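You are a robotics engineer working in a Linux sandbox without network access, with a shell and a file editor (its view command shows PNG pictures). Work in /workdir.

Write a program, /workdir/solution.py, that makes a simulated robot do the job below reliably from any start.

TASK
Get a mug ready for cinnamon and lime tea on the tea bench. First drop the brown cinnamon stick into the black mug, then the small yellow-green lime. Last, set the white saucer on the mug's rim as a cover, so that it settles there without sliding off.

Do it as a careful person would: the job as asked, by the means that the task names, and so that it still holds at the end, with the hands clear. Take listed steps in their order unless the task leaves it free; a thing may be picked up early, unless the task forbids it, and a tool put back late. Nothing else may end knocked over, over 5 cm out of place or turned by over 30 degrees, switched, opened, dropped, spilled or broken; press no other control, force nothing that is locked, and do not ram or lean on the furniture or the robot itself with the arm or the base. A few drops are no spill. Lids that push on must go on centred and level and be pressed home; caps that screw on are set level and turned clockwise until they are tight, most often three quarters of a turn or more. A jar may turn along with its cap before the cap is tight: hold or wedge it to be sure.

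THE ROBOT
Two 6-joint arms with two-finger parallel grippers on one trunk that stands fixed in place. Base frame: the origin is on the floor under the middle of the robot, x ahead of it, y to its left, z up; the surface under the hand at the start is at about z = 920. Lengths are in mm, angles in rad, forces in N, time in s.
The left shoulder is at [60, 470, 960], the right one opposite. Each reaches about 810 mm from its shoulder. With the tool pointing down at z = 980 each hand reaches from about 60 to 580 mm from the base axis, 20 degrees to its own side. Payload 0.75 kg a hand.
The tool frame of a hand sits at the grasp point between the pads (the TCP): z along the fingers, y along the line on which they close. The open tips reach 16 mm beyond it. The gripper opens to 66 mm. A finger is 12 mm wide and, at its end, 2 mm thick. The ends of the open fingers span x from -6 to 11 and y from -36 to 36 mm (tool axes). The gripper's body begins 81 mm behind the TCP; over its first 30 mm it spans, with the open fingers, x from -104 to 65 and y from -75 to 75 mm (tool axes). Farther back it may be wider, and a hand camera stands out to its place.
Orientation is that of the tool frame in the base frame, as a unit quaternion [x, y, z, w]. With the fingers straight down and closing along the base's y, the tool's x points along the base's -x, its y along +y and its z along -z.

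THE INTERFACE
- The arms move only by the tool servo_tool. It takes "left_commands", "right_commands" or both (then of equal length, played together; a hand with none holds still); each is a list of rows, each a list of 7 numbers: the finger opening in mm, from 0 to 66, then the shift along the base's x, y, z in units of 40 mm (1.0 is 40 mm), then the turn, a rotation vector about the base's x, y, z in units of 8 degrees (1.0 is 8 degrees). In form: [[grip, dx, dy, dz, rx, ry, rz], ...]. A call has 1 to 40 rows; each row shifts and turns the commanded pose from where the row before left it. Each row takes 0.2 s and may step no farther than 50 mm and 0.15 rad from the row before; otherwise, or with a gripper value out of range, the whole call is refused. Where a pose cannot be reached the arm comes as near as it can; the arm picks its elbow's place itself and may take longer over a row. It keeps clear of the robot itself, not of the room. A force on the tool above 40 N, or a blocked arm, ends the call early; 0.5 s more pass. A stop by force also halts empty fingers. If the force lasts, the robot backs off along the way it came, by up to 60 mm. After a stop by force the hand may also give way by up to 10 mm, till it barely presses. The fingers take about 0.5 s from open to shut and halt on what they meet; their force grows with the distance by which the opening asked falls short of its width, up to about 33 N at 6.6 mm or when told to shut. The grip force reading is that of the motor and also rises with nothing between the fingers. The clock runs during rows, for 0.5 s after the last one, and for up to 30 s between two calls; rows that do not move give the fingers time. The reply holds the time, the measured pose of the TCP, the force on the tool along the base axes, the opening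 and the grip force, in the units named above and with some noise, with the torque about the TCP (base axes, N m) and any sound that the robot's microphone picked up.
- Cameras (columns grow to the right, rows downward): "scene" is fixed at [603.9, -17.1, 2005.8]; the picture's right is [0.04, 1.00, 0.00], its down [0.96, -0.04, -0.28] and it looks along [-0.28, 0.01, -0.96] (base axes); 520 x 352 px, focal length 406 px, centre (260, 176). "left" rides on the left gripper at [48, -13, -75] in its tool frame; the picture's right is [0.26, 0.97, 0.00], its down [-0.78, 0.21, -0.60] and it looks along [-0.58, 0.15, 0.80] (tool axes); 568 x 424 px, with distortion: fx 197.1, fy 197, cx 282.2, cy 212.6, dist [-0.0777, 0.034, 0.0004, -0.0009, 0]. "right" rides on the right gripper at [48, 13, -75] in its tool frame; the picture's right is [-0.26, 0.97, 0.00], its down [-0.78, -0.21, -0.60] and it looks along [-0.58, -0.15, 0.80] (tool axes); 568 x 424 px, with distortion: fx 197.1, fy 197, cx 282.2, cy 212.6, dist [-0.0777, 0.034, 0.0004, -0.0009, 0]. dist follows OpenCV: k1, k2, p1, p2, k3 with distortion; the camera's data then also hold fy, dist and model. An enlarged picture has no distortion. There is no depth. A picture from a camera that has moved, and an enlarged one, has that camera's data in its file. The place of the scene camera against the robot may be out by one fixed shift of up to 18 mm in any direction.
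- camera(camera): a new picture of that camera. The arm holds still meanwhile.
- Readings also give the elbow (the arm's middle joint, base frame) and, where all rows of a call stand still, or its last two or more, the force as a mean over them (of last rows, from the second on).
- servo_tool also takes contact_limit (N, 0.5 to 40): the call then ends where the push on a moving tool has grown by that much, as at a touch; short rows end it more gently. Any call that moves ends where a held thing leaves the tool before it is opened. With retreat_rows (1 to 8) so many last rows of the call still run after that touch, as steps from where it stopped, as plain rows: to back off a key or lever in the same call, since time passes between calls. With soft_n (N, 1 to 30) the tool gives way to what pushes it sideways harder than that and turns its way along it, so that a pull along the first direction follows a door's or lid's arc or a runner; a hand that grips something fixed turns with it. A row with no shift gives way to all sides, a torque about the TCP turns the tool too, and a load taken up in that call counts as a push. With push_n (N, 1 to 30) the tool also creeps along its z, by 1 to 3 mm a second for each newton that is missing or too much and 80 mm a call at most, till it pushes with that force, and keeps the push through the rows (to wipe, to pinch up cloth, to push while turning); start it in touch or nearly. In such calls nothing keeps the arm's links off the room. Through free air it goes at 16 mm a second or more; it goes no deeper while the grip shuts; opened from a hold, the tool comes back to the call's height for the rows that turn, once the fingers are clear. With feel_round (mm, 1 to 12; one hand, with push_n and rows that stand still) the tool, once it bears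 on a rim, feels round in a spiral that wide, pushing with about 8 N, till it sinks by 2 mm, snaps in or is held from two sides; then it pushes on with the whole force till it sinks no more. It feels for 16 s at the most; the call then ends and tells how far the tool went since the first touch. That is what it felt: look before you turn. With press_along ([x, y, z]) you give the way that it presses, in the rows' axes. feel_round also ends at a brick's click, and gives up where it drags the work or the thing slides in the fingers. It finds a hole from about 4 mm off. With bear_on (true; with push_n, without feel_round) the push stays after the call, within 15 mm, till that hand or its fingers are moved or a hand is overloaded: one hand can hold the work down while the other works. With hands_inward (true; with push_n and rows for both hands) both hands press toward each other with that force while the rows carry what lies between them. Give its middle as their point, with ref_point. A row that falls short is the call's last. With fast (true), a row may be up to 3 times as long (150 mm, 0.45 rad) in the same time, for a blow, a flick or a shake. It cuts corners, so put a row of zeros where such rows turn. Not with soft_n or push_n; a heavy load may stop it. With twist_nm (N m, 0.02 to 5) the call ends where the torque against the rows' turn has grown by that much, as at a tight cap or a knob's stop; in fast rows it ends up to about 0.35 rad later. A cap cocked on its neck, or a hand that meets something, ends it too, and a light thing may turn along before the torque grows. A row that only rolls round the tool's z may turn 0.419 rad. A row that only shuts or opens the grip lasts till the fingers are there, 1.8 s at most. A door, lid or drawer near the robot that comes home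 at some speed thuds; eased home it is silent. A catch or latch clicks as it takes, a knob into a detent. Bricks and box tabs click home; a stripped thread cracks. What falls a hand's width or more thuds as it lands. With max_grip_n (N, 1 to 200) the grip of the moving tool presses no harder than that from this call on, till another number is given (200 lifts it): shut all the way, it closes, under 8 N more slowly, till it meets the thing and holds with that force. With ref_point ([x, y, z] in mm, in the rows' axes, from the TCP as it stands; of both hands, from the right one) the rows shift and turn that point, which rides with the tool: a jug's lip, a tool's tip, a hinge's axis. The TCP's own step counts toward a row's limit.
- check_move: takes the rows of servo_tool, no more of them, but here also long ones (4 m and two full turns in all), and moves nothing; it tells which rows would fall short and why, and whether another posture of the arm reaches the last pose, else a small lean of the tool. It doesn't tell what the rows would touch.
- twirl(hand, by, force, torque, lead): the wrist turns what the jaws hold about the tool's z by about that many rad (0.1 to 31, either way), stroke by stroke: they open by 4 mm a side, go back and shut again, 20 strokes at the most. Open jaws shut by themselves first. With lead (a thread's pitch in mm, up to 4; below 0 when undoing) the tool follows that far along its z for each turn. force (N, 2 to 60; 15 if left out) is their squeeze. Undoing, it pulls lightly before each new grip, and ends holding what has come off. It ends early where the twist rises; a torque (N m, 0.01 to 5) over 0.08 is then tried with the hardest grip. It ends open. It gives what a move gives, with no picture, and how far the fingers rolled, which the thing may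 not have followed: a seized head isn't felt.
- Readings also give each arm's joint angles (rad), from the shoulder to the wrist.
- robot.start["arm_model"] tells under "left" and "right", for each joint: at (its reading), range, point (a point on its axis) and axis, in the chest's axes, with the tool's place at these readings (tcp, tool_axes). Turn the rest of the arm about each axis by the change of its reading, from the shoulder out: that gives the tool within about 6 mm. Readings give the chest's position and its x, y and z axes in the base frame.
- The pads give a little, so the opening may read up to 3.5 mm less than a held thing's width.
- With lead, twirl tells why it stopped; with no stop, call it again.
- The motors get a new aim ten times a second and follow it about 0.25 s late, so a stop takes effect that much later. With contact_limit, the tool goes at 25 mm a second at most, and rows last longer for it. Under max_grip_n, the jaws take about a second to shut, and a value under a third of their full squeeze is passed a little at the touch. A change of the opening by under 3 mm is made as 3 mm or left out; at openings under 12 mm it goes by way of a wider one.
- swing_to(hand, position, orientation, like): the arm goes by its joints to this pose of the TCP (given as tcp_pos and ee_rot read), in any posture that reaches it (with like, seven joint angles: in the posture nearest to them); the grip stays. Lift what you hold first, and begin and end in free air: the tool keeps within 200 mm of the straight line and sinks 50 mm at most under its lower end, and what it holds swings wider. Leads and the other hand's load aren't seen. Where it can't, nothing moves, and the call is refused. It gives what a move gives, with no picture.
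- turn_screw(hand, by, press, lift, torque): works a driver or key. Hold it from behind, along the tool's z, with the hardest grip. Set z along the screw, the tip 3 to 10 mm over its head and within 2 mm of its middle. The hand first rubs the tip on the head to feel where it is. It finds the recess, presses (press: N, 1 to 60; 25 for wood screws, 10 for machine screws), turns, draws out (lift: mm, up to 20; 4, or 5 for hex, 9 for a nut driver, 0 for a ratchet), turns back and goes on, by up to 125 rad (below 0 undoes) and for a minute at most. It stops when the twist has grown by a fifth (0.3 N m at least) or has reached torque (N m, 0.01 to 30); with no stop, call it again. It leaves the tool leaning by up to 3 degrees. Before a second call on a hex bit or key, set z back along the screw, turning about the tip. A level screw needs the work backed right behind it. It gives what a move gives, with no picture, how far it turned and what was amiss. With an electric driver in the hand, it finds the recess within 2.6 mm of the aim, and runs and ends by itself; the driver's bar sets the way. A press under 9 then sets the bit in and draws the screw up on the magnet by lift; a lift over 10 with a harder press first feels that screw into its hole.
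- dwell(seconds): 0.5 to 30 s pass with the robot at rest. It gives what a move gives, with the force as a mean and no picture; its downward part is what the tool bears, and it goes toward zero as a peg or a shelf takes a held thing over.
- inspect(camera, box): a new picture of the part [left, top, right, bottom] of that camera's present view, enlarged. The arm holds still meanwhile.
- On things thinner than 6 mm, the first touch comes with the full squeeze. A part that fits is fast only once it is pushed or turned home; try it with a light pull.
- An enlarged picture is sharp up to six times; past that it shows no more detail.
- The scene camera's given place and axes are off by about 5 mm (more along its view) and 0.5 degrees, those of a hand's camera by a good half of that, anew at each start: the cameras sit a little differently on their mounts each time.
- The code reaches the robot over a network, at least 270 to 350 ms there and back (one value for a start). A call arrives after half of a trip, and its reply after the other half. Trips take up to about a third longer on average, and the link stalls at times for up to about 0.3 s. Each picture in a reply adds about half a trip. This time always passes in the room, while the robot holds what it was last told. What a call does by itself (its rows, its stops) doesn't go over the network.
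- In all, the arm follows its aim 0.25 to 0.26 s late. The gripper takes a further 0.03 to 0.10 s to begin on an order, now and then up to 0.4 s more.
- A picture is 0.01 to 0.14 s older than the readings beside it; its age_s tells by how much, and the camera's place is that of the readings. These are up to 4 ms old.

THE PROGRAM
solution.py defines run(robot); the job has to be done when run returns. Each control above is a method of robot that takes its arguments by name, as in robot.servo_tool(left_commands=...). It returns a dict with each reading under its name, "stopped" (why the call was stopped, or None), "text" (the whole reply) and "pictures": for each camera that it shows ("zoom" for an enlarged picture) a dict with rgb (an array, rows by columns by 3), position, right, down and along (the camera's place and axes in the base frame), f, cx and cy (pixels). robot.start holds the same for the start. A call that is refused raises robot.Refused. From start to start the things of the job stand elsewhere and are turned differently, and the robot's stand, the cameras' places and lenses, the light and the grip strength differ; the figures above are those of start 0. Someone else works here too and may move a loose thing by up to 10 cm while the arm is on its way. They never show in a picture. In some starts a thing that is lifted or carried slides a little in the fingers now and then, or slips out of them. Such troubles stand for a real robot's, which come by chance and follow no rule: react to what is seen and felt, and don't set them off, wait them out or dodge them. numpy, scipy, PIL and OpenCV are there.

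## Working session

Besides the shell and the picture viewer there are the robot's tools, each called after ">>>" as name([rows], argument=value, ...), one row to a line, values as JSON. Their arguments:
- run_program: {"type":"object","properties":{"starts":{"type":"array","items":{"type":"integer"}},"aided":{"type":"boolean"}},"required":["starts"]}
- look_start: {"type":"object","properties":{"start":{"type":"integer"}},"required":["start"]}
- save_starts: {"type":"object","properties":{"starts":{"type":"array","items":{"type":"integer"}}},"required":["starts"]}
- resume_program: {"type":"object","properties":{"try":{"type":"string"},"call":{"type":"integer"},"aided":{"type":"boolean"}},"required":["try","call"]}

Start 0 reads:
time: 0.0
left_tcp_pos: [300.4, 469.8, 1158.0]
left_ee_rot: [-0.001, 1.0, 0.001, -0.003]
left_force: [0.0, 0.0, -0.4]
left_moment: [0.01, -0.06, -0.03]
left_width: 66.0
left_grasp_force: 0.0
left_joint angles: [0.002, -0.335, 0.0, 1.585, -0.002, 1.901, 0.002]
left_elbow: [16.8, 469.8, 1263.1]
right_tcp_pos: [300.4, -469.9, 1158.0]
right_ee_rot: [0.001, 1.0, 0.001, -0.004]
right_force: [0.1, 0.2, 0.6]
right_moment: [-0.01, -0.02, 0.02]
right_width: 66.0
right_grasp_force: 0.1
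right_joint angles: [0.0, -0.335, 0.0, 1.585, 0.002, 1.901, 0.002]
right_elbow: [17.0, -470.1, 1262.8]
chest position: [0.1, -0.1, 960.0]
chest axes: [[1.0, 0.0, 0.0], [0.0, 1.0, 0.0], [0.0, 0.0, 1.0]]
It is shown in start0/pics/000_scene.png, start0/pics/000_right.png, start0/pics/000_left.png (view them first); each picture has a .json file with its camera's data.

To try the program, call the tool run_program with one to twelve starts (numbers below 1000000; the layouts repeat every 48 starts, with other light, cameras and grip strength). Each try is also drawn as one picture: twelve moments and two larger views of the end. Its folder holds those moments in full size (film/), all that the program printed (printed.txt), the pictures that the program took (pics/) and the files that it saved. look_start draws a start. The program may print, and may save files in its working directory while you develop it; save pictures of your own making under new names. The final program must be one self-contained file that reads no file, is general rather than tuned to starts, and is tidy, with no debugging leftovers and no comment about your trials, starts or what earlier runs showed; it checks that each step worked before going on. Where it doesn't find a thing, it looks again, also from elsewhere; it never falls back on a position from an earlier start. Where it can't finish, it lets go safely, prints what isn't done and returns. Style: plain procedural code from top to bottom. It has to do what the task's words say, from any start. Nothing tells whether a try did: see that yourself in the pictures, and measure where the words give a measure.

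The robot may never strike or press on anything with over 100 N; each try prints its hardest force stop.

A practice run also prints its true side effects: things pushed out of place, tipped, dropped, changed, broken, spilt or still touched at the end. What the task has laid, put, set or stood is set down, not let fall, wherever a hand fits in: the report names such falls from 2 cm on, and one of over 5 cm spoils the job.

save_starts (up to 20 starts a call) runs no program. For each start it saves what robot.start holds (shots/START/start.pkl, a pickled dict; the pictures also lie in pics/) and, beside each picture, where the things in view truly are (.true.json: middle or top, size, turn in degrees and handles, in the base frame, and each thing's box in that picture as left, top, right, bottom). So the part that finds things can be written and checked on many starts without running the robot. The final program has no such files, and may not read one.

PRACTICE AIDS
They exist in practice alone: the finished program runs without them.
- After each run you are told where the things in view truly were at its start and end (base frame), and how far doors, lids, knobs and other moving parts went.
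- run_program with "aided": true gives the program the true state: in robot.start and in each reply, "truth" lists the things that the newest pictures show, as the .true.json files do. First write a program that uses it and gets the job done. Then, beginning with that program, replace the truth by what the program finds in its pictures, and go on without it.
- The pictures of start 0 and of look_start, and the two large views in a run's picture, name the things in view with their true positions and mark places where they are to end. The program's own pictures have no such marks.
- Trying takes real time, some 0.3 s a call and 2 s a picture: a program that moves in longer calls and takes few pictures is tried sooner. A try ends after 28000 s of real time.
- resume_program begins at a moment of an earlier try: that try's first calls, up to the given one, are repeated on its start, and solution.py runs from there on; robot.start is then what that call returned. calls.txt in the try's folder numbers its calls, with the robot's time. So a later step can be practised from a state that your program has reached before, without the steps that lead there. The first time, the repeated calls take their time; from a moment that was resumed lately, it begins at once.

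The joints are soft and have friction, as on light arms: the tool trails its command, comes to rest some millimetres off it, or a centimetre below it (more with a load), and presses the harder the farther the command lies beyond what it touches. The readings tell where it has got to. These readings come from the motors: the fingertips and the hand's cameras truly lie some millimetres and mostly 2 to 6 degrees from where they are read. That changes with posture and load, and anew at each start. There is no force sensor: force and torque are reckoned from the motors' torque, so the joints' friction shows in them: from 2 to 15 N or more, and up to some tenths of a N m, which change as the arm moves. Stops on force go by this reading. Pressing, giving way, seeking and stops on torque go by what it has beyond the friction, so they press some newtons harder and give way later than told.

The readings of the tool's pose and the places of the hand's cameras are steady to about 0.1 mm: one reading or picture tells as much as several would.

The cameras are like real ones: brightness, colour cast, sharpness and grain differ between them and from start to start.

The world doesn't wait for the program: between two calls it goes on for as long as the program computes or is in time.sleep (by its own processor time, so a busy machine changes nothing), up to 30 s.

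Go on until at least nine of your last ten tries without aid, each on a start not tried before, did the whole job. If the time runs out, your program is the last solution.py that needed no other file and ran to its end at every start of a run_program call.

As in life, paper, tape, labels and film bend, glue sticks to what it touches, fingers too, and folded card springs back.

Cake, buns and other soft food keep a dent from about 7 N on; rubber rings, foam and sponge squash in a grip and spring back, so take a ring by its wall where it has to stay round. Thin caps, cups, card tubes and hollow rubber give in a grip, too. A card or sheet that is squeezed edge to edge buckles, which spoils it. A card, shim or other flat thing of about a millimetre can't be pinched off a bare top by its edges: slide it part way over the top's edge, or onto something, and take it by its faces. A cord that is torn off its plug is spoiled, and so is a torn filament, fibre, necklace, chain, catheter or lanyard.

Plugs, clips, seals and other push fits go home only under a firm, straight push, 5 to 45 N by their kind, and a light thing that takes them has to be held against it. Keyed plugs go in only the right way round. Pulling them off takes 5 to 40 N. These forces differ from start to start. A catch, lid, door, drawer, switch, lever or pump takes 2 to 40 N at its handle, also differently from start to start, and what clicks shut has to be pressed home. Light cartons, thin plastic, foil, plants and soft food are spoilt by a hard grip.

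```bash
cd /workdir; ls -laR . | head -50; cat start0/pics/*.json; nproc; free -g; python3 -c "import cv2, scipy, numpy; print(cv2.__version__, scipy.__version__, numpy.__version__)"; python3 --version; pip list 2>/dev/null
```

```text
.:
total 16
drwxr-xr-x  4 agent agent 4096 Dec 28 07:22 .
drwxr-xr-x 22 root  root  4096 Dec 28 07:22 ..
drwxr-xr-x  2 agent agent 4096 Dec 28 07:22 pics
drwxr-xr-x  3 agent agent 4096 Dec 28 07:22 start0

./pics:
total 8
drwxr-xr-x 2 agent agent 4096 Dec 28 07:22 .
drwxr-xr-x 4 agent agent 4096 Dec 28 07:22 ..

./start0:
total 12
drwxr-xr-x 3 agent agent 4096 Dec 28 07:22 .
drwxr-xr-x 4 agent agent 4096 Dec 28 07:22 ..
drwxr-xr-x 2 agent agent 4096 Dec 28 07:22 pics

./start0/pics:
total 940
drwxr-xr-x 2 agent agent   4096 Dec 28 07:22 .
drwxr-xr-x 3 agent agent   4096 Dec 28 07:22 ..
-rw-r--r-- 1 agent agent    274 Jan  1  1970 000_left.json
-rw-r--r-- 1 agent agent 313721 Jan  1  1970 000_left.png
-rw-r--r-- 1 agent agent    275 Jan  1  1970 000_right.json
-rw-r--r-- 1 agent agent 319464 Jan  1  1970 000_right.png
-rw-r--r-- 1 agent agent    191 Jan  1  1970 000_scene.json
-rw-r--r-- 1 agent agent 306052 Jan  1  1970 000_scene.png
{"position": [252.7, 457.3, 1233.0], "right": [-0.2573, 0.9664, 0.0027], "down": [0.7788, 0.2056, 0.5926], "along": [0.5721, 0.1546, -0.8055], "f": 197.1, "cx": 282.2, "cy": 212.6, "fy": 197.0, "dist": [-0.0777, 0.034, 0.0004, -0.0009, 0], "model": "radial", "age_s": 0.019}{"position": [253.4, -456.6, 1233.1], "right": [0.2583, 0.966, -0.0007], "down": [0.7789, -0.208, 0.5916], "along": [0.5714, -0.1534, -0.8063], "f": 197.1, "cx": 282.2, "cy": 212.6, "fy": 197.0, "dist": [-0.0777, 0.034, 0.0004, -0.0009, 0], "model": "radial", "age_s": 0.034}{"position": [603.9, -17.1, 2005.8], "right": [0.0443, 0.999, 0.0],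 "down": [0.96, -0.0426, -0.2767], "along": [-0.2764, 0.0123, -0.961], "f": 406.0, "cx": 260.0, "cy": 176.0, "age_s": 0.027}2
               total        used        free      shared  buff/cache   available
Mem:               3           0           3           0           0           3
Swap:              0           0           0
4.12.0 1.16.1 2.3.5
Python 3.13.15
```

View /workdir/start0/pics/000_scene.png

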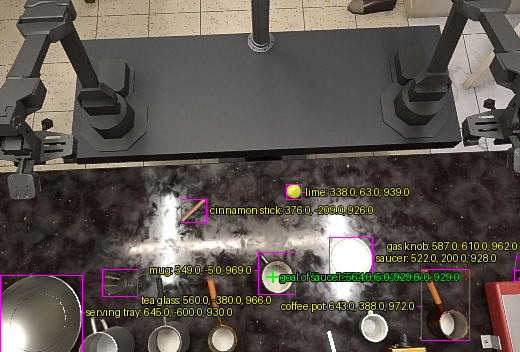

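View /workdir/start0/pics/000_right.png

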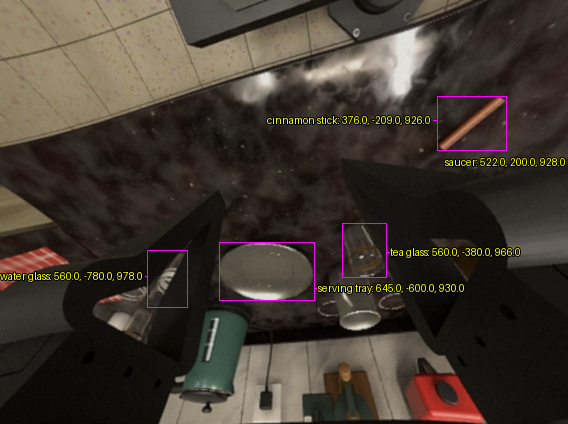

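View /workdir/start0/pics/000_left.png

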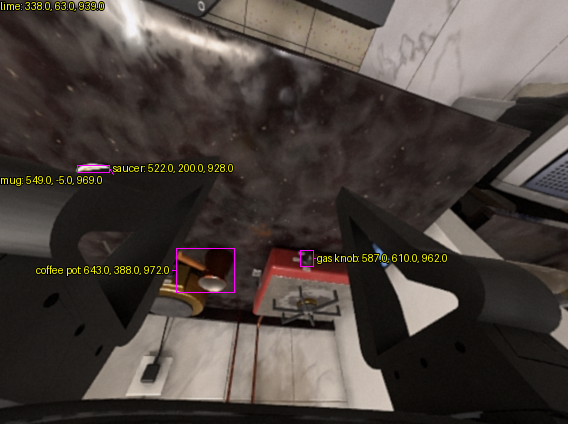

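>>> save_starts(starts=[0,1,2,3,4,5,6,7,8,9,10,11,12,13,14,15,16,17,18,19])

```text
shots/0: start.pkl, pics/000_scene.true.json, pics/000_right.true.json, pics/000_left.true.json
shots/1: start.pkl, pics/000_scene.true.json, pics/000_right.true.json, pics/000_left.true.json
shots/2: start.pkl, pics/000_scene.true.json, pics/000_right.true.json, pics/000_left.true.json
shots/3: start.pkl, pics/000_scene.true.json, pics/000_right.true.json, pics/000_left.true.json
shots/4: start.pkl, pics/000_scene.true.json, pics/000_right.true.json, pics/000_left.true.json
shots/5: start.pkl, pics/000_scene.true.json, pics/000_right.true.json, pics/000_left.true.json
shots/6: start.pkl, pics/000_scene.true.json, pics/000_right.true.json, pics/000_left.true.json
shots/7: start.pkl, pics/000_scene.true.json, pics/000_right.true.json, pics/000_left.true.json
shots/8: start.pkl, pics/000_scene.true.json, pics/000_right.true.json, pics/000_left.true.json
shots/9: start.pkl, pics/000_scene.true.json, pics/000_right.true.json, pics/000_left.true.json
shots/10: start.pkl, pics/000_scene.true.json, pics/000_right.true.json, pics/000_left.true.json
shots/11: start.pkl, pics/000_scene.true.json, pics/000_right.true.json, pics/000_left.true.json
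shots/12: start.pkl, pics/000_scene.true.json, pics/000_right.true.json, pics/000_left.true.json
shots/13: start.pkl, pics/000_scene.true.json, pics/000_right.true.json, pics/000_left.true.json
shots/14: start.pkl, pics/000_scene.true.json, pics/000_right.true.json, pics/000_left.true.json
shots/15: start.pkl, pics/000_scene.true.json, pics/000_right.true.json, pics/000_left.true.json
shots/16: start.pkl, pics/000_scene.true.json, pics/000_right.true.json, pics/000_left.true.json
shots/17: start.pkl, pics/000_scene.true.json, pics/000_right.true.json, pics/000_left.true.json
shots/18: start.pkl, pics/000_scene.true.json, pics/000_right.true.json, pics/000_left.true.json
shots/19: start.pkl, pics/000_scene.true.json, pics/000_right.true.json, pics/000_left.true.json
```

```bash
cd /workdir; ls -R shots/0; cat shots/0/pics/000_scene.true.json; echo; python3 -c "
import pickle
d=pickle.load(open('shots/0/start.pkl','rb'))
for k,v in d.items():
    if k=='pictures':
        for c,p in v.items(): print(c,{a:(b if a!='rgb' else b.shape) for a,b in p.items()})
    else: print(k,repr(v))
"
```

```text
shots/0:
pics
start.pkl

shots/0/pics:
000_left.json
000_left.png
000_left.true.json
000_right.json
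000_right.png
000_right.true.json
000_scene.json
000_scene.png
000_scene.true.json
{"time_s": 0.0, "things": [{"name": "cinnamon stick", "centre": [376.0, -209.0, 926.0], "size": [80.0, 12.0, 12.0], "yaw": -48.0, "tilt": 0, "foot_top_z": [920.0, 932.0], "box": [181, 199, 206, 222]}, {"name": "mug", "centre": [549.0, -5.0, 969.0], "size": [117.0, 78.0, 98.0], "yaw": -146.0, "tilt": 0, "foot_top_z": [920.0, 1018.0], "handles": [[506.0, -34.0, 976.0]], "box": [258, 252, 295, 294]}, {"name": "lime", "centre": [338.0, 63.0, 939.0], "size": [42.0, 40.0, 40.0], "yaw": -57.0, "tilt": 13, "foot_top_z": [913.0, 965.0], "box": [286, 184, 301, 199]}, {"name": "saucer", "centre": [522.0, 200.0, 928.0], "size": [112.0, 97.0, 16.0], "yaw": -30.0, "tilt": 0, "foot_top_z": [920.0, 936.0], "box": [329, 237, 372, 280]}, {"name": "tea glass", "centre": [560.0, -380.0, 966.0], "size": [62.0, 62.0, 92.0], "yaw": 150.0, "tilt": 0, "foot_top_z": [920.0, 1012.0], "box": [102, 269, 137, 296]}, {"name": "gas knob", "centre": [587.0, 610.0, 962.0], "handles": [[581.0, 610.0, 962.0]], "moves": "turns", "axis": [1.0, 0.0, 0.0], "pivot": [599.0, 610.0, 962.0], "now": 0.0, "shut_open": [0.0, 160.0], "box": [514, 270, 520, 281]}, {"name": "coffee pot", "centre": [643.0, 388.0, 972.0], "size": [74.0, 177.0, 105.0], "yaw": -65.0, "tilt": 0, "foot_top_z": [920.0, 1025.0], "box": [421, 269, 469, 340]}, {"name": "serving tray", "centre": [645.0, -600.0, 930.0], "size": [230.0, 230.0, 20.0], "yaw": 0.0, "tilt": 0, "foot_top_z": [920.0, 940.0], "box": [0, 275, 82, 352]}, {"name": "water glass", "centre": [560.0, -780.0, 978.0], "size": [72.0, 72.0, 115.0], "yaw": 0.0, "tilt": 0, "foot_top_z": [920.0, 1035.0]}]}
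stopped None
text 'time: 0.0\nleft_tcp_pos: [300.4, 469.8, 1158.0]\nleft_ee_rot: [-0.001, 1.0, 0.001, -0.003]\nleft_force: [0.0, 0.0, -0.4]\nleft_moment: [0.01, -0.06, -0.03]\nleft_width: 66.0\nleft_grasp_force: 0.0\nleft_joint angles: [0.002, -0.335, 0.0, 1.585, -0.002, 1.901, 0.002]\nleft_elbow: [16.8, 469.8, 1263.1]\nright_tcp_pos: [300.4, -469.9, 1158.0]\nright_ee_rot: [0.001, 1.0, 0.001, -0.004]\nright_force: [0.1, 0.2, 0.6]\nright_moment: [-0.01, -0.02, 0.02]\nright_width: 66.0\nright_grasp_force: 0.1\nright_joint angles: [0.0, -0.335, 0.0, 1.585, 0.002, 1.901, 0.002]\nright_elbow: [17.0, -470.1, 1262.8]\nchest position: [0.1, -0.1, 960.0]\nchest axes: [[1.0, 0.0, 0.0], [0.0, 1.0, 0.0], [0.0, 0.0, 1.0]]'
time 0.0
left_tcp_pos [300.4, 469.8, 1158.0]
left_ee_rot [-0.001, 1.0, 0.001, -0.003]
left_force [0.0, 0.0, -0.4]
left_moment [0.01, -0.06, -0.03]
left_width 66.0
left_grasp_force 0.0
left_joint angles [0.002, -0.335, 0.0, 1.585, -0.002, 1.901, 0.002]
left_elbow [16.8, 469.8, 1263.1]
right_tcp_pos [300.4, -469.9, 1158.0]
right_ee_rot [0.001, 1.0, 0.001, -0.004]
right_force [0.1, 0.2, 0.6]
right_moment [-0.01, -0.02, 0.02]
right_width 66.0
right_grasp_force 0.1
right_joint angles [0.0, -0.335, 0.0, 1.585, 0.002, 1.901, 0.002]
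right_elbow [17.0, -470.1, 1262.8]
chest position [0.1, -0.1, 960.0]
chest axes [[1.0, 0.0, 0.0], [0.0, 1.0, 0.0], [0.0, 0.0, 1.0]]
scene {'position': array([ 603.9,  -17.1, 2005.8]), 'right': array([0.0443, 0.999 , 0.    ]), 'down': array([ 0.96  , -0.0426, -0.2767]), 'along': array([-0.2764,  0.0123, -0.961 ]), 'f': 406.0, 'cx': 260.0, 'cy': 176.0, 'age_s': 0.027, 'rgb': (352, 520, 3)}
right {'position': array([ 253.4, -456.6, 1233.1]), 'right': array([ 2.583e-01,  9.660e-01, -7.000e-04]), 'down': array([ 0.7789, -0.208 ,  0.5916]), 'along': array([ 0.5714, -0.1534, -0.8063]), 'f': 197.1, 'cx': 282.2, 'cy': 212.6, 'fy': 197.0, 'dist': array([-0.0777,  0.034 ,  0.0004, -0.0009,  0.    ]), 'model': 'radial', 'age_s': 0.034, 'rgb': (424, 568, 3)}
left {'position': array([ 252.7,  457.3, 1233. ]), 'right': array([-0.2573,  0.9664,  0.0027]), 'down': array([0.7788, 0.2056, 0.5926]), 'along': array([ 0.5721,  0.1546, -0.8055]), 'f': 197.1, 'cx': 282.2, 'cy': 212.6, 'fy': 197.0, 'dist': array([-0.0777,  0.034 ,  0.0004, -0.0009,  0.    ]), 'model': 'radial', 'age_s': 0.019, 'rgb': (424, 568, 3)}
arm_model {'left': {'at': [0.00209, -0.33598, 0.0, 1.58476, -0.00175, 1.90066, 0.00192], 'range': [[-3.05433, 3.05433], [-1.81514, 1.22173], [0.0, 0.0], [0.03491, 3.10669], [-3.05433, 3.05433], [-1.8326, 2.19911], [-3.05433, 3.05433]], 'point': [[60.0, 470.0, -48.1], [60.0, 470.0, 0.0], [60.0, 470.0, 0.0], [17.3, 470.1, 302.9], [207.1, 469.7, 366.1], [301.9, 469.5, 397.8], [301.1, 469.7, 293.0]], 'axis': [[0.0, 0.0, -1.0], [0.0021, 1.0, 0.0], [0.0, 0.0, 0.0], [0.0021, 1.0, 0.0], [-0.9486, 0.002, -0.3164], [0.0016, 1.0, 0.0016], [0.0079, -0.0016, 1.0]], 'slides': [False, False, False, False, False, False, False], 'tcp': [300.4, 469.8, 198.0], 'tool_axes': [[-1.0, -0.0013, 0.0071], [-0.0012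, 1.0, 0.0016], [-0.0071, 0.0016, -1.0]]}, 'right': {'at': [0.00017, -0.33545, 0.0, 1.58493, 0.00122, 1.90119, 0.00209], 'range': [[-3.05433, 3.05433], [-1.81514, 1.22173], [0.0, 0.0], [0.03491, 3.10669], [-3.05433, 3.05433], [-1.8326, 2.19911], [-3.05433, 3.05433]], 'point': [[60.0, -470.0, -48.0], [60.0, -470.0, 0.0], [60.0, -470.0, 0.0], [17.5, -470.0, 302.9], [207.2, -470.0, 366.1], [302.1, -470.0, 397.7], [301.2, -469.8, 292.9]], 'axis': [[0.0, 0.0, 1.0], [-0.0002, 1.0, 0.0], [0.0, 0.0, 0.0], [-0.0002, 1.0, 0.0], [0.9488, 0.0002, 0.3159], [-0.0006, 1.0, 0.0012], [-0.009, 0.0012, -1.0]], 'slides': [False, False, False, False, False, False, False], 'tcp': [300.4, -469.7, 197.9], 'tool_axes': [[-1.0, 0.0022, 0.0082], [0.0022, 1.0, 0.0012], [-0.0082, 0.0012, -1.0]]}}
```

>>> save_starts(starts=[20,21,22,23,24,25,26,27,28,29,30,31])

```text
shots/20: start.pkl, pics/000_scene.true.json, pics/000_right.true.json, pics/000_left.true.json
shots/21: start.pkl, pics/000_scene.true.json, pics/000_right.true.json, pics/000_left.true.json
shots/22: start.pkl, pics/000_scene.true.json, pics/000_right.true.json, pics/000_left.true.json
shots/23: start.pkl, pics/000_scene.true.json, pics/000_right.true.json, pics/000_left.true.json
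shots/24: start.pkl, pics/000_scene.true.json, pics/000_right.true.json, pics/000_left.true.json
shots/25: start.pkl, pics/000_scene.true.json, pics/000_right.true.json, pics/000_left.true.json
shots/26: start.pkl, pics/000_scene.true.json, pics/000_right.true.json, pics/000_left.true.json
shots/27: start.pkl, pics/000_scene.true.json, pics/000_right.true.json, pics/000_left.true.json
shots/28: start.pkl, pics/000_scene.true.json, pics/000_right.true.json, pics/000_left.true.json
shots/29: start.pkl, pics/000_scene.true.json, pics/000_right.true.json, pics/000_left.true.json
shots/30: start.pkl, pics/000_scene.true.json, pics/000_right.true.json, pics/000_left.true.json
shots/31: start.pkl, pics/000_scene.true.json, pics/000_right.true.json, pics/000_left.true.json
```

```bash
cd /workdir; cat > /tmp/list.py <<'E'
import json,pickle,glob,numpy as np
from PIL import Image
ims=[]
for s in range(32):
    t=json.load(open(f'shots/{s}/pics/000_scene.true.json'))['things']
    d=pickle.load(open(f'shots/{s}/start.pkl','rb'))
    print(s,d['pictures']['scene']['position'],d['pictures']['scene']['f'],d['left_tcp_pos'],d['chest position'])
    for x in t:
        if x['name'] in('cinnamon stick','mug','lime','saucer'):
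            print('    ',x['name'],x['centre'],x['size'],x['yaw'],x['tilt'],x['foot_top_z'],x.get('handles',''))
    print('    others',[(x['name'],x['centre'][:2]) for x in t if x['name'] not in('cinnamon stick','mug','lime','saucer')])
    ims.append(d['pictures']['scene']['rgb'])
for k in range(0,32,12):
    W=Image.new('RGB',(520*3,352*4))
    for i,im in enumerate(ims[k:k+12]): W.paste(Image.fromarray(im),((i%3)*520,(i//3)*352))
    W.save(f'/tmp/sheet{k}.png')
E
python3 /tmp/list.py
```

```text
0 [ 603.9  -17.1 2005.8] 406.0 [300.4, 469.8, 1158.0] [0.1, -0.1, 960.0]
     cinnamon stick [376.0, -209.0, 926.0] [80.0, 12.0, 12.0] -48.0 0 [920.0, 932.0] 
     mug [549.0, -5.0, 969.0] [117.0, 78.0, 98.0] -146.0 0 [920.0, 1018.0] [[506.0, -34.0, 976.0]]
     lime [338.0, 63.0, 939.0] [42.0, 40.0, 40.0] -57.0 13 [913.0, 965.0] 
     saucer [522.0, 200.0, 928.0] [112.0, 97.0, 16.0] -30.0 0 [920.0, 936.0] 
    others [('tea glass', [560.0, -380.0]), ('gas knob', [587.0, 610.0]), ('coffee pot', [643.0, 388.0]), ('serving tray', [645.0, -600.0]), ('water glass', [560.0, -780.0])]
1 [ 679.1 -139.1 2016.3] 437.6 [300.0, 470.1, 1157.8] [0.0, -0.0, 959.8]
     cinnamon stick [425.0, -177.0, 926.0] [80.0, 12.0, 12.0] 13.0 0 [920.0, 932.0] 
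     mug [648.0, 19.0, 969.0] [117.0, 78.0, 98.0] -61.0 0 [920.0, 1018.0] [[673.0, -26.0, 976.0]]
     lime [427.0, -35.0, 939.0] [42.0, 40.0, 40.0] -112.0 13 [913.0, 965.0] 
     saucer [535.0, 190.0, 928.0] [112.0, 97.0, 16.0] -56.0 0 [920.0, 936.0] 
    others [('tea glass', [560.0, -380.0]), ('gas knob', [587.0, 610.0]), ('coffee pot', [643.0, 388.0]), ('serving tray', [645.0, -600.0])]
2 [ 405.6   58.5 2060. ] 427.3 [253.3, 141.8, 1205.4] [0.1, -0.2, 959.9]
     cinnamon stick [380.0, -214.0, 926.0] [80.0, 12.0, 12.0] -154.0 0 [920.0, 932.0] 
     mug [508.0, 55.0, 969.0] [117.0, 78.0, 98.0] -169.0 0 [920.0, 1018.0] [[457.0, 45.0, 976.0]]
     lime [359.0, 93.0, 939.0] [42.0, 40.0, 40.0] -11.0 13 [913.0, 965.0] 
     saucer [544.0, 233.0, 928.0] [112.0, 97.0, 16.0] -142.0 0 [920.0, 936.0] 
    others [('tea glass', [560.0, -330.0]), ('water glass', [560.0, -730.0]), ('serving tray', [645.0, -550.0])]
3 [ 624.3   92.7 1918.8] 481.7 [300.1, 470.0, 1158.0] [0.2, 0.0, 960.2]
     cinnamon stick [347.0, -160.0, 926.0] [80.0, 12.0, 12.0] -128.0 0 [920.0, 932.0] 
     mug [569.0, -13.0, 969.0] [117.0, 78.0, 98.0] -95.0 0 [920.0, 1018.0] [[564.0, -64.0, 976.0]]
     lime [411.0, -10.0, 939.0] [42.0, 40.0, 40.0] -71.0 13 [913.0, 965.0] 
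     saucer [570.0, 123.0, 928.0] [112.0, 97.0, 16.0] 180.0 0 [920.0, 936.0] 
    others [('gas knob', [637.0, 610.0])]
4 [ 355.3  -63.3 2037.8] 483.6 [300.4, 470.3, 1158.3] [-0.0, 0.1, 960.0]
     cinnamon stick [295.0, -111.0, 926.0] [80.0, 12.0, 12.0] -160.0 0 [920.0, 932.0] 
     mug [520.0, 11.0, 969.0] [117.0, 78.0, 98.0] -90.0 0 [920.0, 1018.0] [[520.0, -40.0, 976.0]]
     lime [380.0, 52.0, 939.0] [42.0, 40.0, 40.0] -54.0 13 [913.0, 965.0] 
     saucer [611.0, 159.0, 928.0] [112.0, 97.0, 16.0] -45.0 0 [920.0, 936.0] 
    others [('tea glass', [560.0, -330.0]), ('gas knob', [587.0, 660.0]), ('water glass', [560.0, -730.0]), ('coffee pot', [643.0, 438.0]), ('serving tray', [645.0, -550.0])]
5 [ 676.3 -301.  2013.2] 476.5 [254.2, 140.2, 1205.1] [0.1, 0.1, 960.1]
     cinnamon stick [551.0, -136.0, 926.0] [80.0, 12.0, 12.0] -144.0 0 [920.0, 932.0] 
     mug [695.0, 94.0, 969.0] [117.0, 78.0, 98.0] -63.0 0 [920.0, 1018.0] [[718.0, 49.0, 976.0]]
     lime [527.0, 169.0, 939.0] [42.0, 40.0, 40.0] 68.0 13 [913.0, 965.0] 
     saucer [636.0, 274.0, 928.0] [112.0, 97.0, 16.0] -112.0 0 [920.0, 936.0] 
    others []
6 [ 806.5 -132.2 2298.5] 483.6 [300.4, 470.4, 1157.6] [-0.0, 0.1, 960.1]
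     cinnamon stick [370.0, -192.0, 926.0] [80.0, 12.0, 12.0] 3.0 0 [920.0, 932.0] 
     mug [534.0, -16.0, 969.0] [117.0, 78.0, 98.0] -16.0 0 [920.0, 1018.0] [[583.0, -31.0, 976.0]]
     lime [317.0, 129.0, 939.0] [42.0, 40.0, 40.0] -167.0 13 [913.0, 965.0] 
     saucer [598.0, 113.0, 928.0] [112.0, 97.0, 16.0] -98.0 0 [920.0, 936.0] 
    others [('tea glass', [560.0, -380.0]), ('gas knob', [587.0, 610.0]), ('coffee pot', [643.0, 388.0]), ('serving tray', [645.0, -600.0]), ('water glass', [560.0, -780.0])]
7 [ 429.8 -202.  2014.1] 483.6 [300.0, 470.1, 1158.4] [-0.1, -0.0, 959.9]
     cinnamon stick [316.0, -166.0, 926.0] [80.0, 12.0, 12.0] -16.0 0 [920.0, 932.0] 
     mug [551.0, 53.0, 969.0] [117.0, 78.0, 98.0] -1.0 0 [920.0, 1018.0] [[602.0, 52.0, 976.0]]
     lime [373.0, 71.0, 939.0] [42.0, 40.0, 40.0] 19.0 13 [913.0, 965.0] 
     saucer [564.0, 176.0, 928.0] [112.0, 97.0, 16.0] 103.0 0 [920.0, 936.0] 
    others [('tea glass', [560.0, -330.0]), ('gas knob', [587.0, 660.0]), ('water glass', [560.0, -730.0]), ('coffee pot', [643.0, 438.0]), ('serving tray', [645.0, -550.0])]
8 [  51.9 -181.3 1971.4] 483.6 [294.0, 198.6, 1206.0] [-0.1, 0.0, 960.1]
     cinnamon stick [443.0, -78.0, 926.0] [80.0, 12.0, 12.0] 165.0 0 [920.0, 932.0] 
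     mug [524.0, 25.0, 969.0] [117.0, 78.0, 98.0] -6.0 0 [920.0, 1018.0] [[575.0, 20.0, 976.0]]
     lime [391.0, 173.0, 939.0] [42.0, 40.0, 40.0] -84.0 13 [913.0, 965.0] 
     saucer [615.0, 165.0, 928.0] [112.0, 97.0, 16.0] -98.0 0 [920.0, 936.0] 
    others [('tea glass', [560.0, -330.0]), ('water glass', [560.0, -730.0]), ('serving tray', [645.0, -550.0])]
9 [ 649.7 -180.9 2002. ] 456.0 [300.4, 469.9, 1158.1] [-0.1, 0.1, 960.2]
     cinnamon stick [368.0, -219.0, 926.0] [80.0, 12.0, 12.0] -96.0 0 [920.0, 932.0] 
     mug [621.0, -22.0, 969.0] [117.0, 78.0, 98.0] 12.0 0 [920.0, 1018.0] [[672.0, -12.0, 976.0]]
     lime [440.0, 24.0, 939.0] [42.0, 40.0, 40.0] 178.0 13 [913.0, 965.0] 
     saucer [656.0, 106.0, 928.0] [112.0, 97.0, 16.0] -176.0 0 [920.0, 936.0] 
    others [('tea glass', [610.0, -380.0]), ('gas knob', [637.0, 610.0])]
10 [ 731.1  -82.  1997.8] 478.7 [300.4, 470.2, 1158.4] [-0.1, 0.2, 960.0]
     cinnamon stick [495.0, -358.0, 926.0] [80.0, 12.0, 12.0] -48.0 0 [920.0, 932.0] 
     mug [649.0, -113.0, 969.0] [117.0, 78.0, 98.0] 22.0 0 [920.0, 1018.0] [[697.0, -94.0, 976.0]]
     lime [478.0, -45.0, 939.0] [42.0, 40.0, 40.0] -18.0 13 [913.0, 965.0] 
     saucer [537.0, 109.0, 928.0] [112.0, 97.0, 16.0] -2.0 0 [920.0, 936.0] 
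    others [('gas knob', [587.0, 510.0]), ('spark button', [595.0, 630.0]), ('sponge', [555.0, 702.0]), ('coffee pot', [649.0, -239.0])]
11 [ 669.3 -255.5 2012.6] 483.6 [253.9, 140.5, 1205.3] [-0.0, 0.1, 960.1]
     cinnamon stick [512.0, -149.0, 926.0] [80.0, 12.0, 12.0] 138.0 0 [920.0, 932.0] 
     mug [615.0, 70.0, 969.0] [117.0, 78.0, 98.0] 152.0 0 [920.0, 1018.0] [[569.0, 94.0, 976.0]]
     lime [426.0, 153.0, 939.0] [42.0, 40.0, 40.0] 130.0 13 [913.0, 965.0] 
     saucer [586.0, 246.0, 928.0] [112.0, 97.0, 16.0] 120.0 0 [920.0, 936.0] 
    others [('tea glass', [610.0, -330.0]), ('water glass', [610.0, -730.0])]
12 [ 653.5  -41.8 1963.8] 438.9 [300.4, 469.8, 1158.3] [0.1, 0.1, 959.9]
     cinnamon stick [450.0, -280.0, 926.0] [80.0, 12.0, 12.0] 20.0 0 [920.0, 932.0] 
     mug [638.0, -24.0, 969.0] [117.0, 78.0, 98.0] 31.0 0 [920.0, 1018.0] [[682.0, 2.0, 976.0]]
     lime [388.0, -96.0, 939.0] [42.0, 40.0, 40.0] -41.0 13 [913.0, 965.0] 
     saucer [582.0, 141.0, 928.0] [112.0, 97.0, 16.0] 140.0 0 [920.0, 936.0] 
    others [('gas knob', [637.0, 560.0]), ('spark button', [645.0, 680.0])]
13 [ 237.7   73.7 2030.2] 451.8 [300.5, 470.3, 1158.2] [-0.0, 0.1, 959.8]
     cinnamon stick [367.0, -255.0, 926.0] [80.0, 12.0, 12.0] 117.0 0 [920.0, 932.0] 
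     mug [530.0, -6.0, 969.0] [117.0, 78.0, 98.0] -168.0 0 [920.0, 1018.0] [[480.0, -17.0, 976.0]]
     lime [307.0, 110.0, 939.0] [42.0, 40.0, 40.0] 128.0 13 [913.0, 965.0] 
     saucer [555.0, 143.0, 928.0] [112.0, 97.0, 16.0] 68.0 0 [920.0, 936.0] 
    others [('tea glass', [560.0, -380.0]), ('gas knob', [587.0, 610.0]), ('coffee pot', [643.0, 388.0]), ('serving tray', [645.0, -600.0])]
14 [ 402.8  169.2 2017. ] 483.6 [300.9, 470.5, 1158.3] [-0.1, -0.0, 959.9]
     cinnamon stick [317.0, -223.0, 926.0] [80.0, 12.0, 12.0] -178.0 0 [920.0, 932.0] 
     mug [518.0, -18.0, 969.0] [117.0, 78.0, 98.0] 175.0 0 [920.0, 1018.0] [[467.0, -13.0, 976.0]]
     lime [388.0, 21.0, 939.0] [42.0, 40.0, 40.0] 137.0 13 [913.0, 965.0] 
     saucer [535.0, 135.0, 928.0] [112.0, 97.0, 16.0] -98.0 0 [920.0, 936.0] 
    others [('tea glass', [560.0, -380.0]), ('gas knob', [587.0, 610.0]), ('coffee pot', [643.0, 388.0]), ('serving tray', [645.0, -600.0]), ('spark button', [595.0, 730.0]), ('water glass', [560.0, -780.0])]
15 [ 422.5  -73.9 1974.2] 478.0 [300.6, 469.6, 1158.2] [-0.1, -0.1, 959.9]
     cinnamon stick [523.0, -202.0, 926.0] [80.0, 12.0, 12.0] 98.0 0 [920.0, 932.0] 
     mug [562.0, -54.0, 969.0] [117.0, 78.0, 98.0] -144.0 0 [920.0, 1018.0] [[520.0, -84.0, 976.0]]
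     lime [394.0, -9.0, 939.0] [42.0, 40.0, 40.0] -78.0 13 [913.0, 965.0] 
     saucer [560.0, 148.0, 928.0] [112.0, 97.0, 16.0] -34.0 0 [920.0, 936.0] 
    others [('gas knob', [637.0, 560.0]), ('spark button', [645.0, 680.0])]
16 [ 528.4  234.5 1994.3] 476.8 [300.5, 470.1, 1158.2] [0.1, 0.1, 960.0]
     cinnamon stick [468.0, -318.0, 926.0] [80.0, 12.0, 12.0] -167.0 0 [920.0, 932.0] 
     mug [606.0, -125.0, 969.0] [117.0, 78.0, 98.0] -8.0 0 [920.0, 1018.0] [[657.0, -132.0, 976.0]]
     lime [427.0, -46.0, 939.0] [42.0, 40.0, 40.0] -61.0 13 [913.0, 965.0] 
     saucer [518.0, 100.0, 928.0] [112.0, 97.0, 16.0] 138.0 0 [920.0, 936.0] 
    others [('gas knob', [587.0, 510.0]), ('spark button', [595.0, 630.0]), ('sponge', [555.0, 702.0])]
17 [ 738.8   29.7 2047.1] 420.0 [284.7, 212.0, 1206.1] [-0.0, -0.2, 960.0]
     cinnamon stick [455.0, -166.0, 926.0] [80.0, 12.0, 12.0] 82.0 0 [920.0, 932.0] 
     mug [615.0, 99.0, 969.0] [117.0, 78.0, 98.0] -157.0 0 [920.0, 1018.0] [[568.0, 78.0, 976.0]]
     lime [406.0, 148.0, 939.0] [42.0, 40.0, 40.0] 123.0 13 [913.0, 965.0] 
     saucer [654.0, 279.0, 928.0] [112.0, 97.0, 16.0] 163.0 0 [920.0, 936.0] 
    others []
18 [ 437.2 -178.6 2071.9] 483.6 [248.4, 148.9, 1205.1] [-0.1, 0.1, 960.0]
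     cinnamon stick [480.0, -82.0, 926.0] [80.0, 12.0, 12.0] -94.0 0 [920.0, 932.0] 
     mug [597.0, 53.0, 969.0] [117.0, 78.0, 98.0] -149.0 0 [920.0, 1018.0] [[553.0, 26.0, 976.0]]
     lime [340.0, 42.0, 939.0] [42.0, 40.0, 40.0] -98.0 13 [913.0, 965.0] 
     saucer [603.0, 236.0, 928.0] [112.0, 97.0, 16.0] 88.0 0 [920.0, 936.0] 
    others [('tea glass', [610.0, -330.0]), ('water glass', [610.0, -730.0])]
19 [ 640.9   59.  2016.7] 424.8 [284.1, 212.3, 1205.7] [0.1, 0.0, 959.9]
     cinnamon stick [442.0, 25.0, 926.0] [80.0, 12.0, 12.0] -167.0 0 [920.0, 932.0] 
     mug [625.0, 95.0, 969.0] [117.0, 78.0, 98.0] -157.0 0 [920.0, 1018.0] [[577.0, 75.0, 976.0]]
     lime [413.0, 183.0, 939.0] [42.0, 40.0, 40.0] -95.0 13 [913.0, 965.0] 
     saucer [531.0, 266.0, 928.0] [112.0, 97.0, 16.0] -52.0 0 [920.0, 936.0] 
    others [('tea glass', [560.0, -280.0]), ('water glass', [560.0, -680.0]), ('serving tray', [645.0, -500.0])]
20 [ 607.6  140.9 2014.1] 470.0 [300.8, 469.6, 1158.0] [-0.2, -0.1, 959.9]
     cinnamon stick [455.0, -122.0, 926.0] [80.0, 12.0, 12.0] -4.0 0 [920.0, 932.0] 
     mug [578.0, 12.0, 969.0] [117.0, 78.0, 98.0] 80.0 0 [920.0, 1018.0] [[587.0, 63.0, 976.0]]
     lime [411.0, 146.0, 939.0] [42.0, 40.0, 40.0] -77.0 13 [913.0, 965.0] 
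     saucer [567.0, 187.0, 928.0] [112.0, 97.0, 16.0] -50.0 0 [920.0, 936.0] 
    others [('tea glass', [610.0, -380.0]), ('gas knob', [637.0, 610.0])]
21 [ 742.7   56.  2007.6] 409.9 [300.5, 470.4, 1158.2] [-0.0, -0.1, 959.9]
     cinnamon stick [507.0, -137.0, 926.0] [80.0, 12.0, 12.0] -56.0 0 [920.0, 932.0] 
     mug [549.0, 40.0, 969.0] [117.0, 78.0, 98.0] -179.0 0 [920.0, 1018.0] [[498.0, 39.0, 976.0]]
     lime [452.0, 146.0, 939.0] [42.0, 40.0, 40.0] 61.0 13 [913.0, 965.0] 
     saucer [634.0, 164.0, 928.0] [112.0, 97.0, 16.0] -177.0 0 [920.0, 936.0] 
    others [('tea glass', [610.0, -330.0]), ('gas knob', [637.0, 660.0]), ('water glass', [610.0, -730.0])]
22 [ 607.1  118.2 2030.1] 483.6 [300.6, 469.9, 1158.1] [0.0, -0.1, 959.9]
     cinnamon stick [499.0, -216.0, 926.0] [80.0, 12.0, 12.0] -58.0 0 [920.0, 932.0] 
     mug [621.0, 3.0, 969.0] [117.0, 78.0, 98.0] -37.0 0 [920.0, 1018.0] [[662.0, -29.0, 976.0]]
     lime [426.0, 149.0, 939.0] [42.0, 40.0, 40.0] 70.0 13 [913.0, 965.0] 
     saucer [539.0, 153.0, 928.0] [112.0, 97.0, 16.0] 175.0 0 [920.0, 936.0] 
    others [('tea glass', [560.0, -380.0]), ('gas knob', [587.0, 610.0]), ('coffee pot', [643.0, 388.0]), ('serving tray', [645.0, -600.0]), ('water glass', [560.0, -780.0]), ('steel jug', [693.0, -406.0])]
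23 [ 722.4   95.1 1964.4] 412.8 [300.2, 470.4, 1157.8] [-0.1, -0.1, 960.1]
     cinnamon stick [363.0, -256.0, 926.0] [80.0, 12.0, 12.0] -54.0 0 [920.0, 932.0] 
     mug [540.0, 42.0, 969.0] [117.0, 78.0, 98.0] 88.0 0 [920.0, 1018.0] [[541.0, 93.0, 976.0]]
     lime [422.0, 193.0, 939.0] [42.0, 40.0, 40.0] -166.0 13 [913.0, 965.0] 
     saucer [551.0, 191.0, 928.0] [112.0, 97.0, 16.0] 32.0 0 [920.0, 936.0] 
    others [('tea glass', [560.0, -380.0]), ('gas knob', [587.0, 610.0]), ('coffee pot', [643.0, 388.0]), ('serving tray', [645.0, -600.0]), ('water glass', [560.0, -780.0])]
24 [ 717.2  -81.5 2033.2] 474.0 [253.3, 142.1, 1204.7] [-0.1, -0.2, 960.1]
     cinnamon stick [450.0, -170.0, 926.0] [80.0, 12.0, 12.0] -128.0 0 [920.0, 932.0] 
     mug [620.0, 61.0, 969.0] [117.0, 78.0, 98.0] -90.0 0 [920.0, 1018.0] [[620.0, 10.0, 976.0]]
     lime [491.0, 102.0, 939.0] [42.0, 40.0, 40.0] 100.0 13 [913.0, 965.0] 
     saucer [677.0, 210.0, 928.0] [112.0, 97.0, 16.0] 78.0 0 [920.0, 936.0] 
    others []
25 [ 104.7   83.5 1993.7] 483.6 [300.6, 469.7, 1157.8] [-0.0, 0.1, 960.0]
     cinnamon stick [353.0, -61.0, 926.0] [80.0, 12.0, 12.0] -160.0 0 [920.0, 932.0] 
     mug [648.0, 87.0, 969.0] [117.0, 78.0, 98.0] 1.0 0 [920.0, 1018.0] [[699.0, 88.0, 976.0]]
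     lime [422.0, 8.0, 939.0] [42.0, 40.0, 40.0] 125.0 13 [913.0, 965.0] 
     saucer [557.0, 208.0, 928.0] [112.0, 97.0, 16.0] -158.0 0 [920.0, 936.0] 
    others [('tea glass', [560.0, -280.0]), ('water glass', [560.0, -680.0]), ('serving tray', [645.0, -500.0]), ('gas knob', [587.0, 710.0]), ('coffee pot', [643.0, 488.0])]
26 [1.2300e+02 7.0000e-01 2.0148e+03] 417.9 [300.2, 469.7, 1158.5] [0.1, 0.1, 959.8]
     cinnamon stick [485.0, -221.0, 926.0] [80.0, 12.0, 12.0] 78.0 0 [920.0, 932.0] 
     mug [524.0, -14.0, 969.0] [117.0, 78.0, 98.0] 168.0 0 [920.0, 1018.0] [[474.0, -3.0, 976.0]]
     lime [282.0, -28.0, 939.0] [42.0, 40.0, 40.0] -67.0 13 [913.0, 965.0] 
     saucer [548.0, 149.0, 928.0] [112.0, 97.0, 16.0] -40.0 0 [920.0, 936.0] 
    others [('tea glass', [560.0, -380.0]), ('gas knob', [587.0, 610.0]), ('coffee pot', [643.0, 388.0]), ('serving tray', [645.0, -600.0]), ('tokens drawer', [428.0, -330.0]), ('water glass', [560.0, -780.0])]
27 [ 194.9  -91.3 2051.6] 483.6 [300.7, 187.5, 1205.4] [0.1, -0.1, 959.9]
     cinnamon stick [353.0, 13.0, 926.0] [80.0, 12.0, 12.0] 157.0 0 [920.0, 932.0] 
     mug [520.0, 61.0, 969.0] [117.0, 78.0, 98.0] -90.0 0 [920.0, 1018.0] [[520.0, 10.0, 976.0]]
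     lime [307.0, 178.0, 939.0] [42.0, 40.0, 40.0] -67.0 13 [913.0, 965.0] 
     saucer [557.0, 195.0, 928.0] [112.0, 97.0, 16.0] -96.0 0 [920.0, 936.0] 
    others [('tea glass', [560.0, -280.0]), ('water glass', [560.0, -680.0]), ('serving tray', [645.0, -500.0])]
28 [ 378.7  -96.9 2038.9] 459.2 [300.3, 470.0, 1157.8] [0.2, 0.1, 960.0]
     cinnamon stick [349.0, -231.0, 926.0] [80.0, 12.0, 12.0] 135.0 0 [920.0, 932.0] 
     mug [601.0, 17.0, 969.0] [117.0, 78.0, 98.0] -175.0 0 [920.0, 1018.0] [[550.0, 13.0, 976.0]]
     lime [426.0, 58.0, 939.0] [42.0, 40.0, 40.0] -72.0 13 [913.0, 965.0] 
     saucer [522.0, 180.0, 928.0] [112.0, 97.0, 16.0] -18.0 0 [920.0, 936.0] 
    others [('tea glass', [560.0, -380.0]), ('gas knob', [587.0, 610.0]), ('coffee pot', [643.0, 388.0]), ('spark button', [595.0, 730.0]), ('serving tray', [645.0, -600.0])]
29 [ 352.4 -111.9 2026.8] 483.6 [300.5, 470.4, 1157.5] [-0.0, 0.1, 959.8]
     cinnamon stick [298.0, -141.0, 926.0] [80.0, 12.0, 12.0] -109.0 0 [920.0, 932.0] 
     mug [528.0, -22.0, 969.0] [117.0, 78.0, 98.0] -165.0 0 [920.0, 1018.0] [[478.0, -35.0, 976.0]]
     lime [261.0, 93.0, 939.0] [42.0, 40.0, 40.0] -102.0 13 [913.0, 965.0] 
     saucer [542.0, 104.0, 928.0] [112.0, 97.0, 16.0] 169.0 0 [920.0, 936.0] 
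    others [('tea glass', [560.0, -380.0]), ('gas knob', [587.0, 610.0]), ('coffee pot', [643.0, 388.0]), ('serving tray', [645.0, -600.0]), ('water glass', [560.0, -780.0]), ('steel jug', [693.0, -406.0])]
30 [ 686.8   84.8 2017.8] 478.0 [300.5, 470.5, 1157.9] [0.0, 0.1, 960.0]
     cinnamon stick [425.0, -204.0, 926.0] [80.0, 12.0, 12.0] 106.0 0 [920.0, 932.0] 
     mug [644.0, 27.0, 969.0] [117.0, 78.0, 98.0] 6.0 0 [920.0, 1018.0] [[695.0, 33.0, 976.0]]
     lime [539.0, 23.0, 939.0] [42.0, 40.0, 40.0] -112.0 13 [913.0, 965.0] 
     saucer [594.0, 203.0, 928.0] [112.0, 97.0, 16.0] -66.0 0 [920.0, 936.0] 
    others [('tea glass', [610.0, -330.0]), ('gas knob', [637.0, 660.0]), ('water glass', [610.0, -730.0])]
31 [ 417.1 -366.  1965.7] 414.1 [300.1, 470.4, 1158.2] [0.1, -0.1, 959.9]
     cinnamon stick [400.0, -189.0, 926.0] [80.0, 12.0, 12.0] 112.0 0 [920.0, 932.0] 
     mug [520.0, 61.0, 969.0] [117.0, 78.0, 98.0] -90.0 0 [920.0, 1018.0] [[520.0, 10.0, 976.0]]
     lime [413.0, 49.0, 939.0] [42.0, 40.0, 40.0] 15.0 13 [913.0, 965.0] 
     saucer [549.0, 217.0, 928.0] [112.0, 97.0, 16.0] -41.0 0 [920.0, 936.0] 
    others [('tea glass', [560.0, -280.0]), ('water glass', [560.0, -680.0]), ('serving tray', [645.0, -500.0]), ('coffee pot', [643.0, 488.0]), ('gas knob', [587.0, 710.0])]
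```

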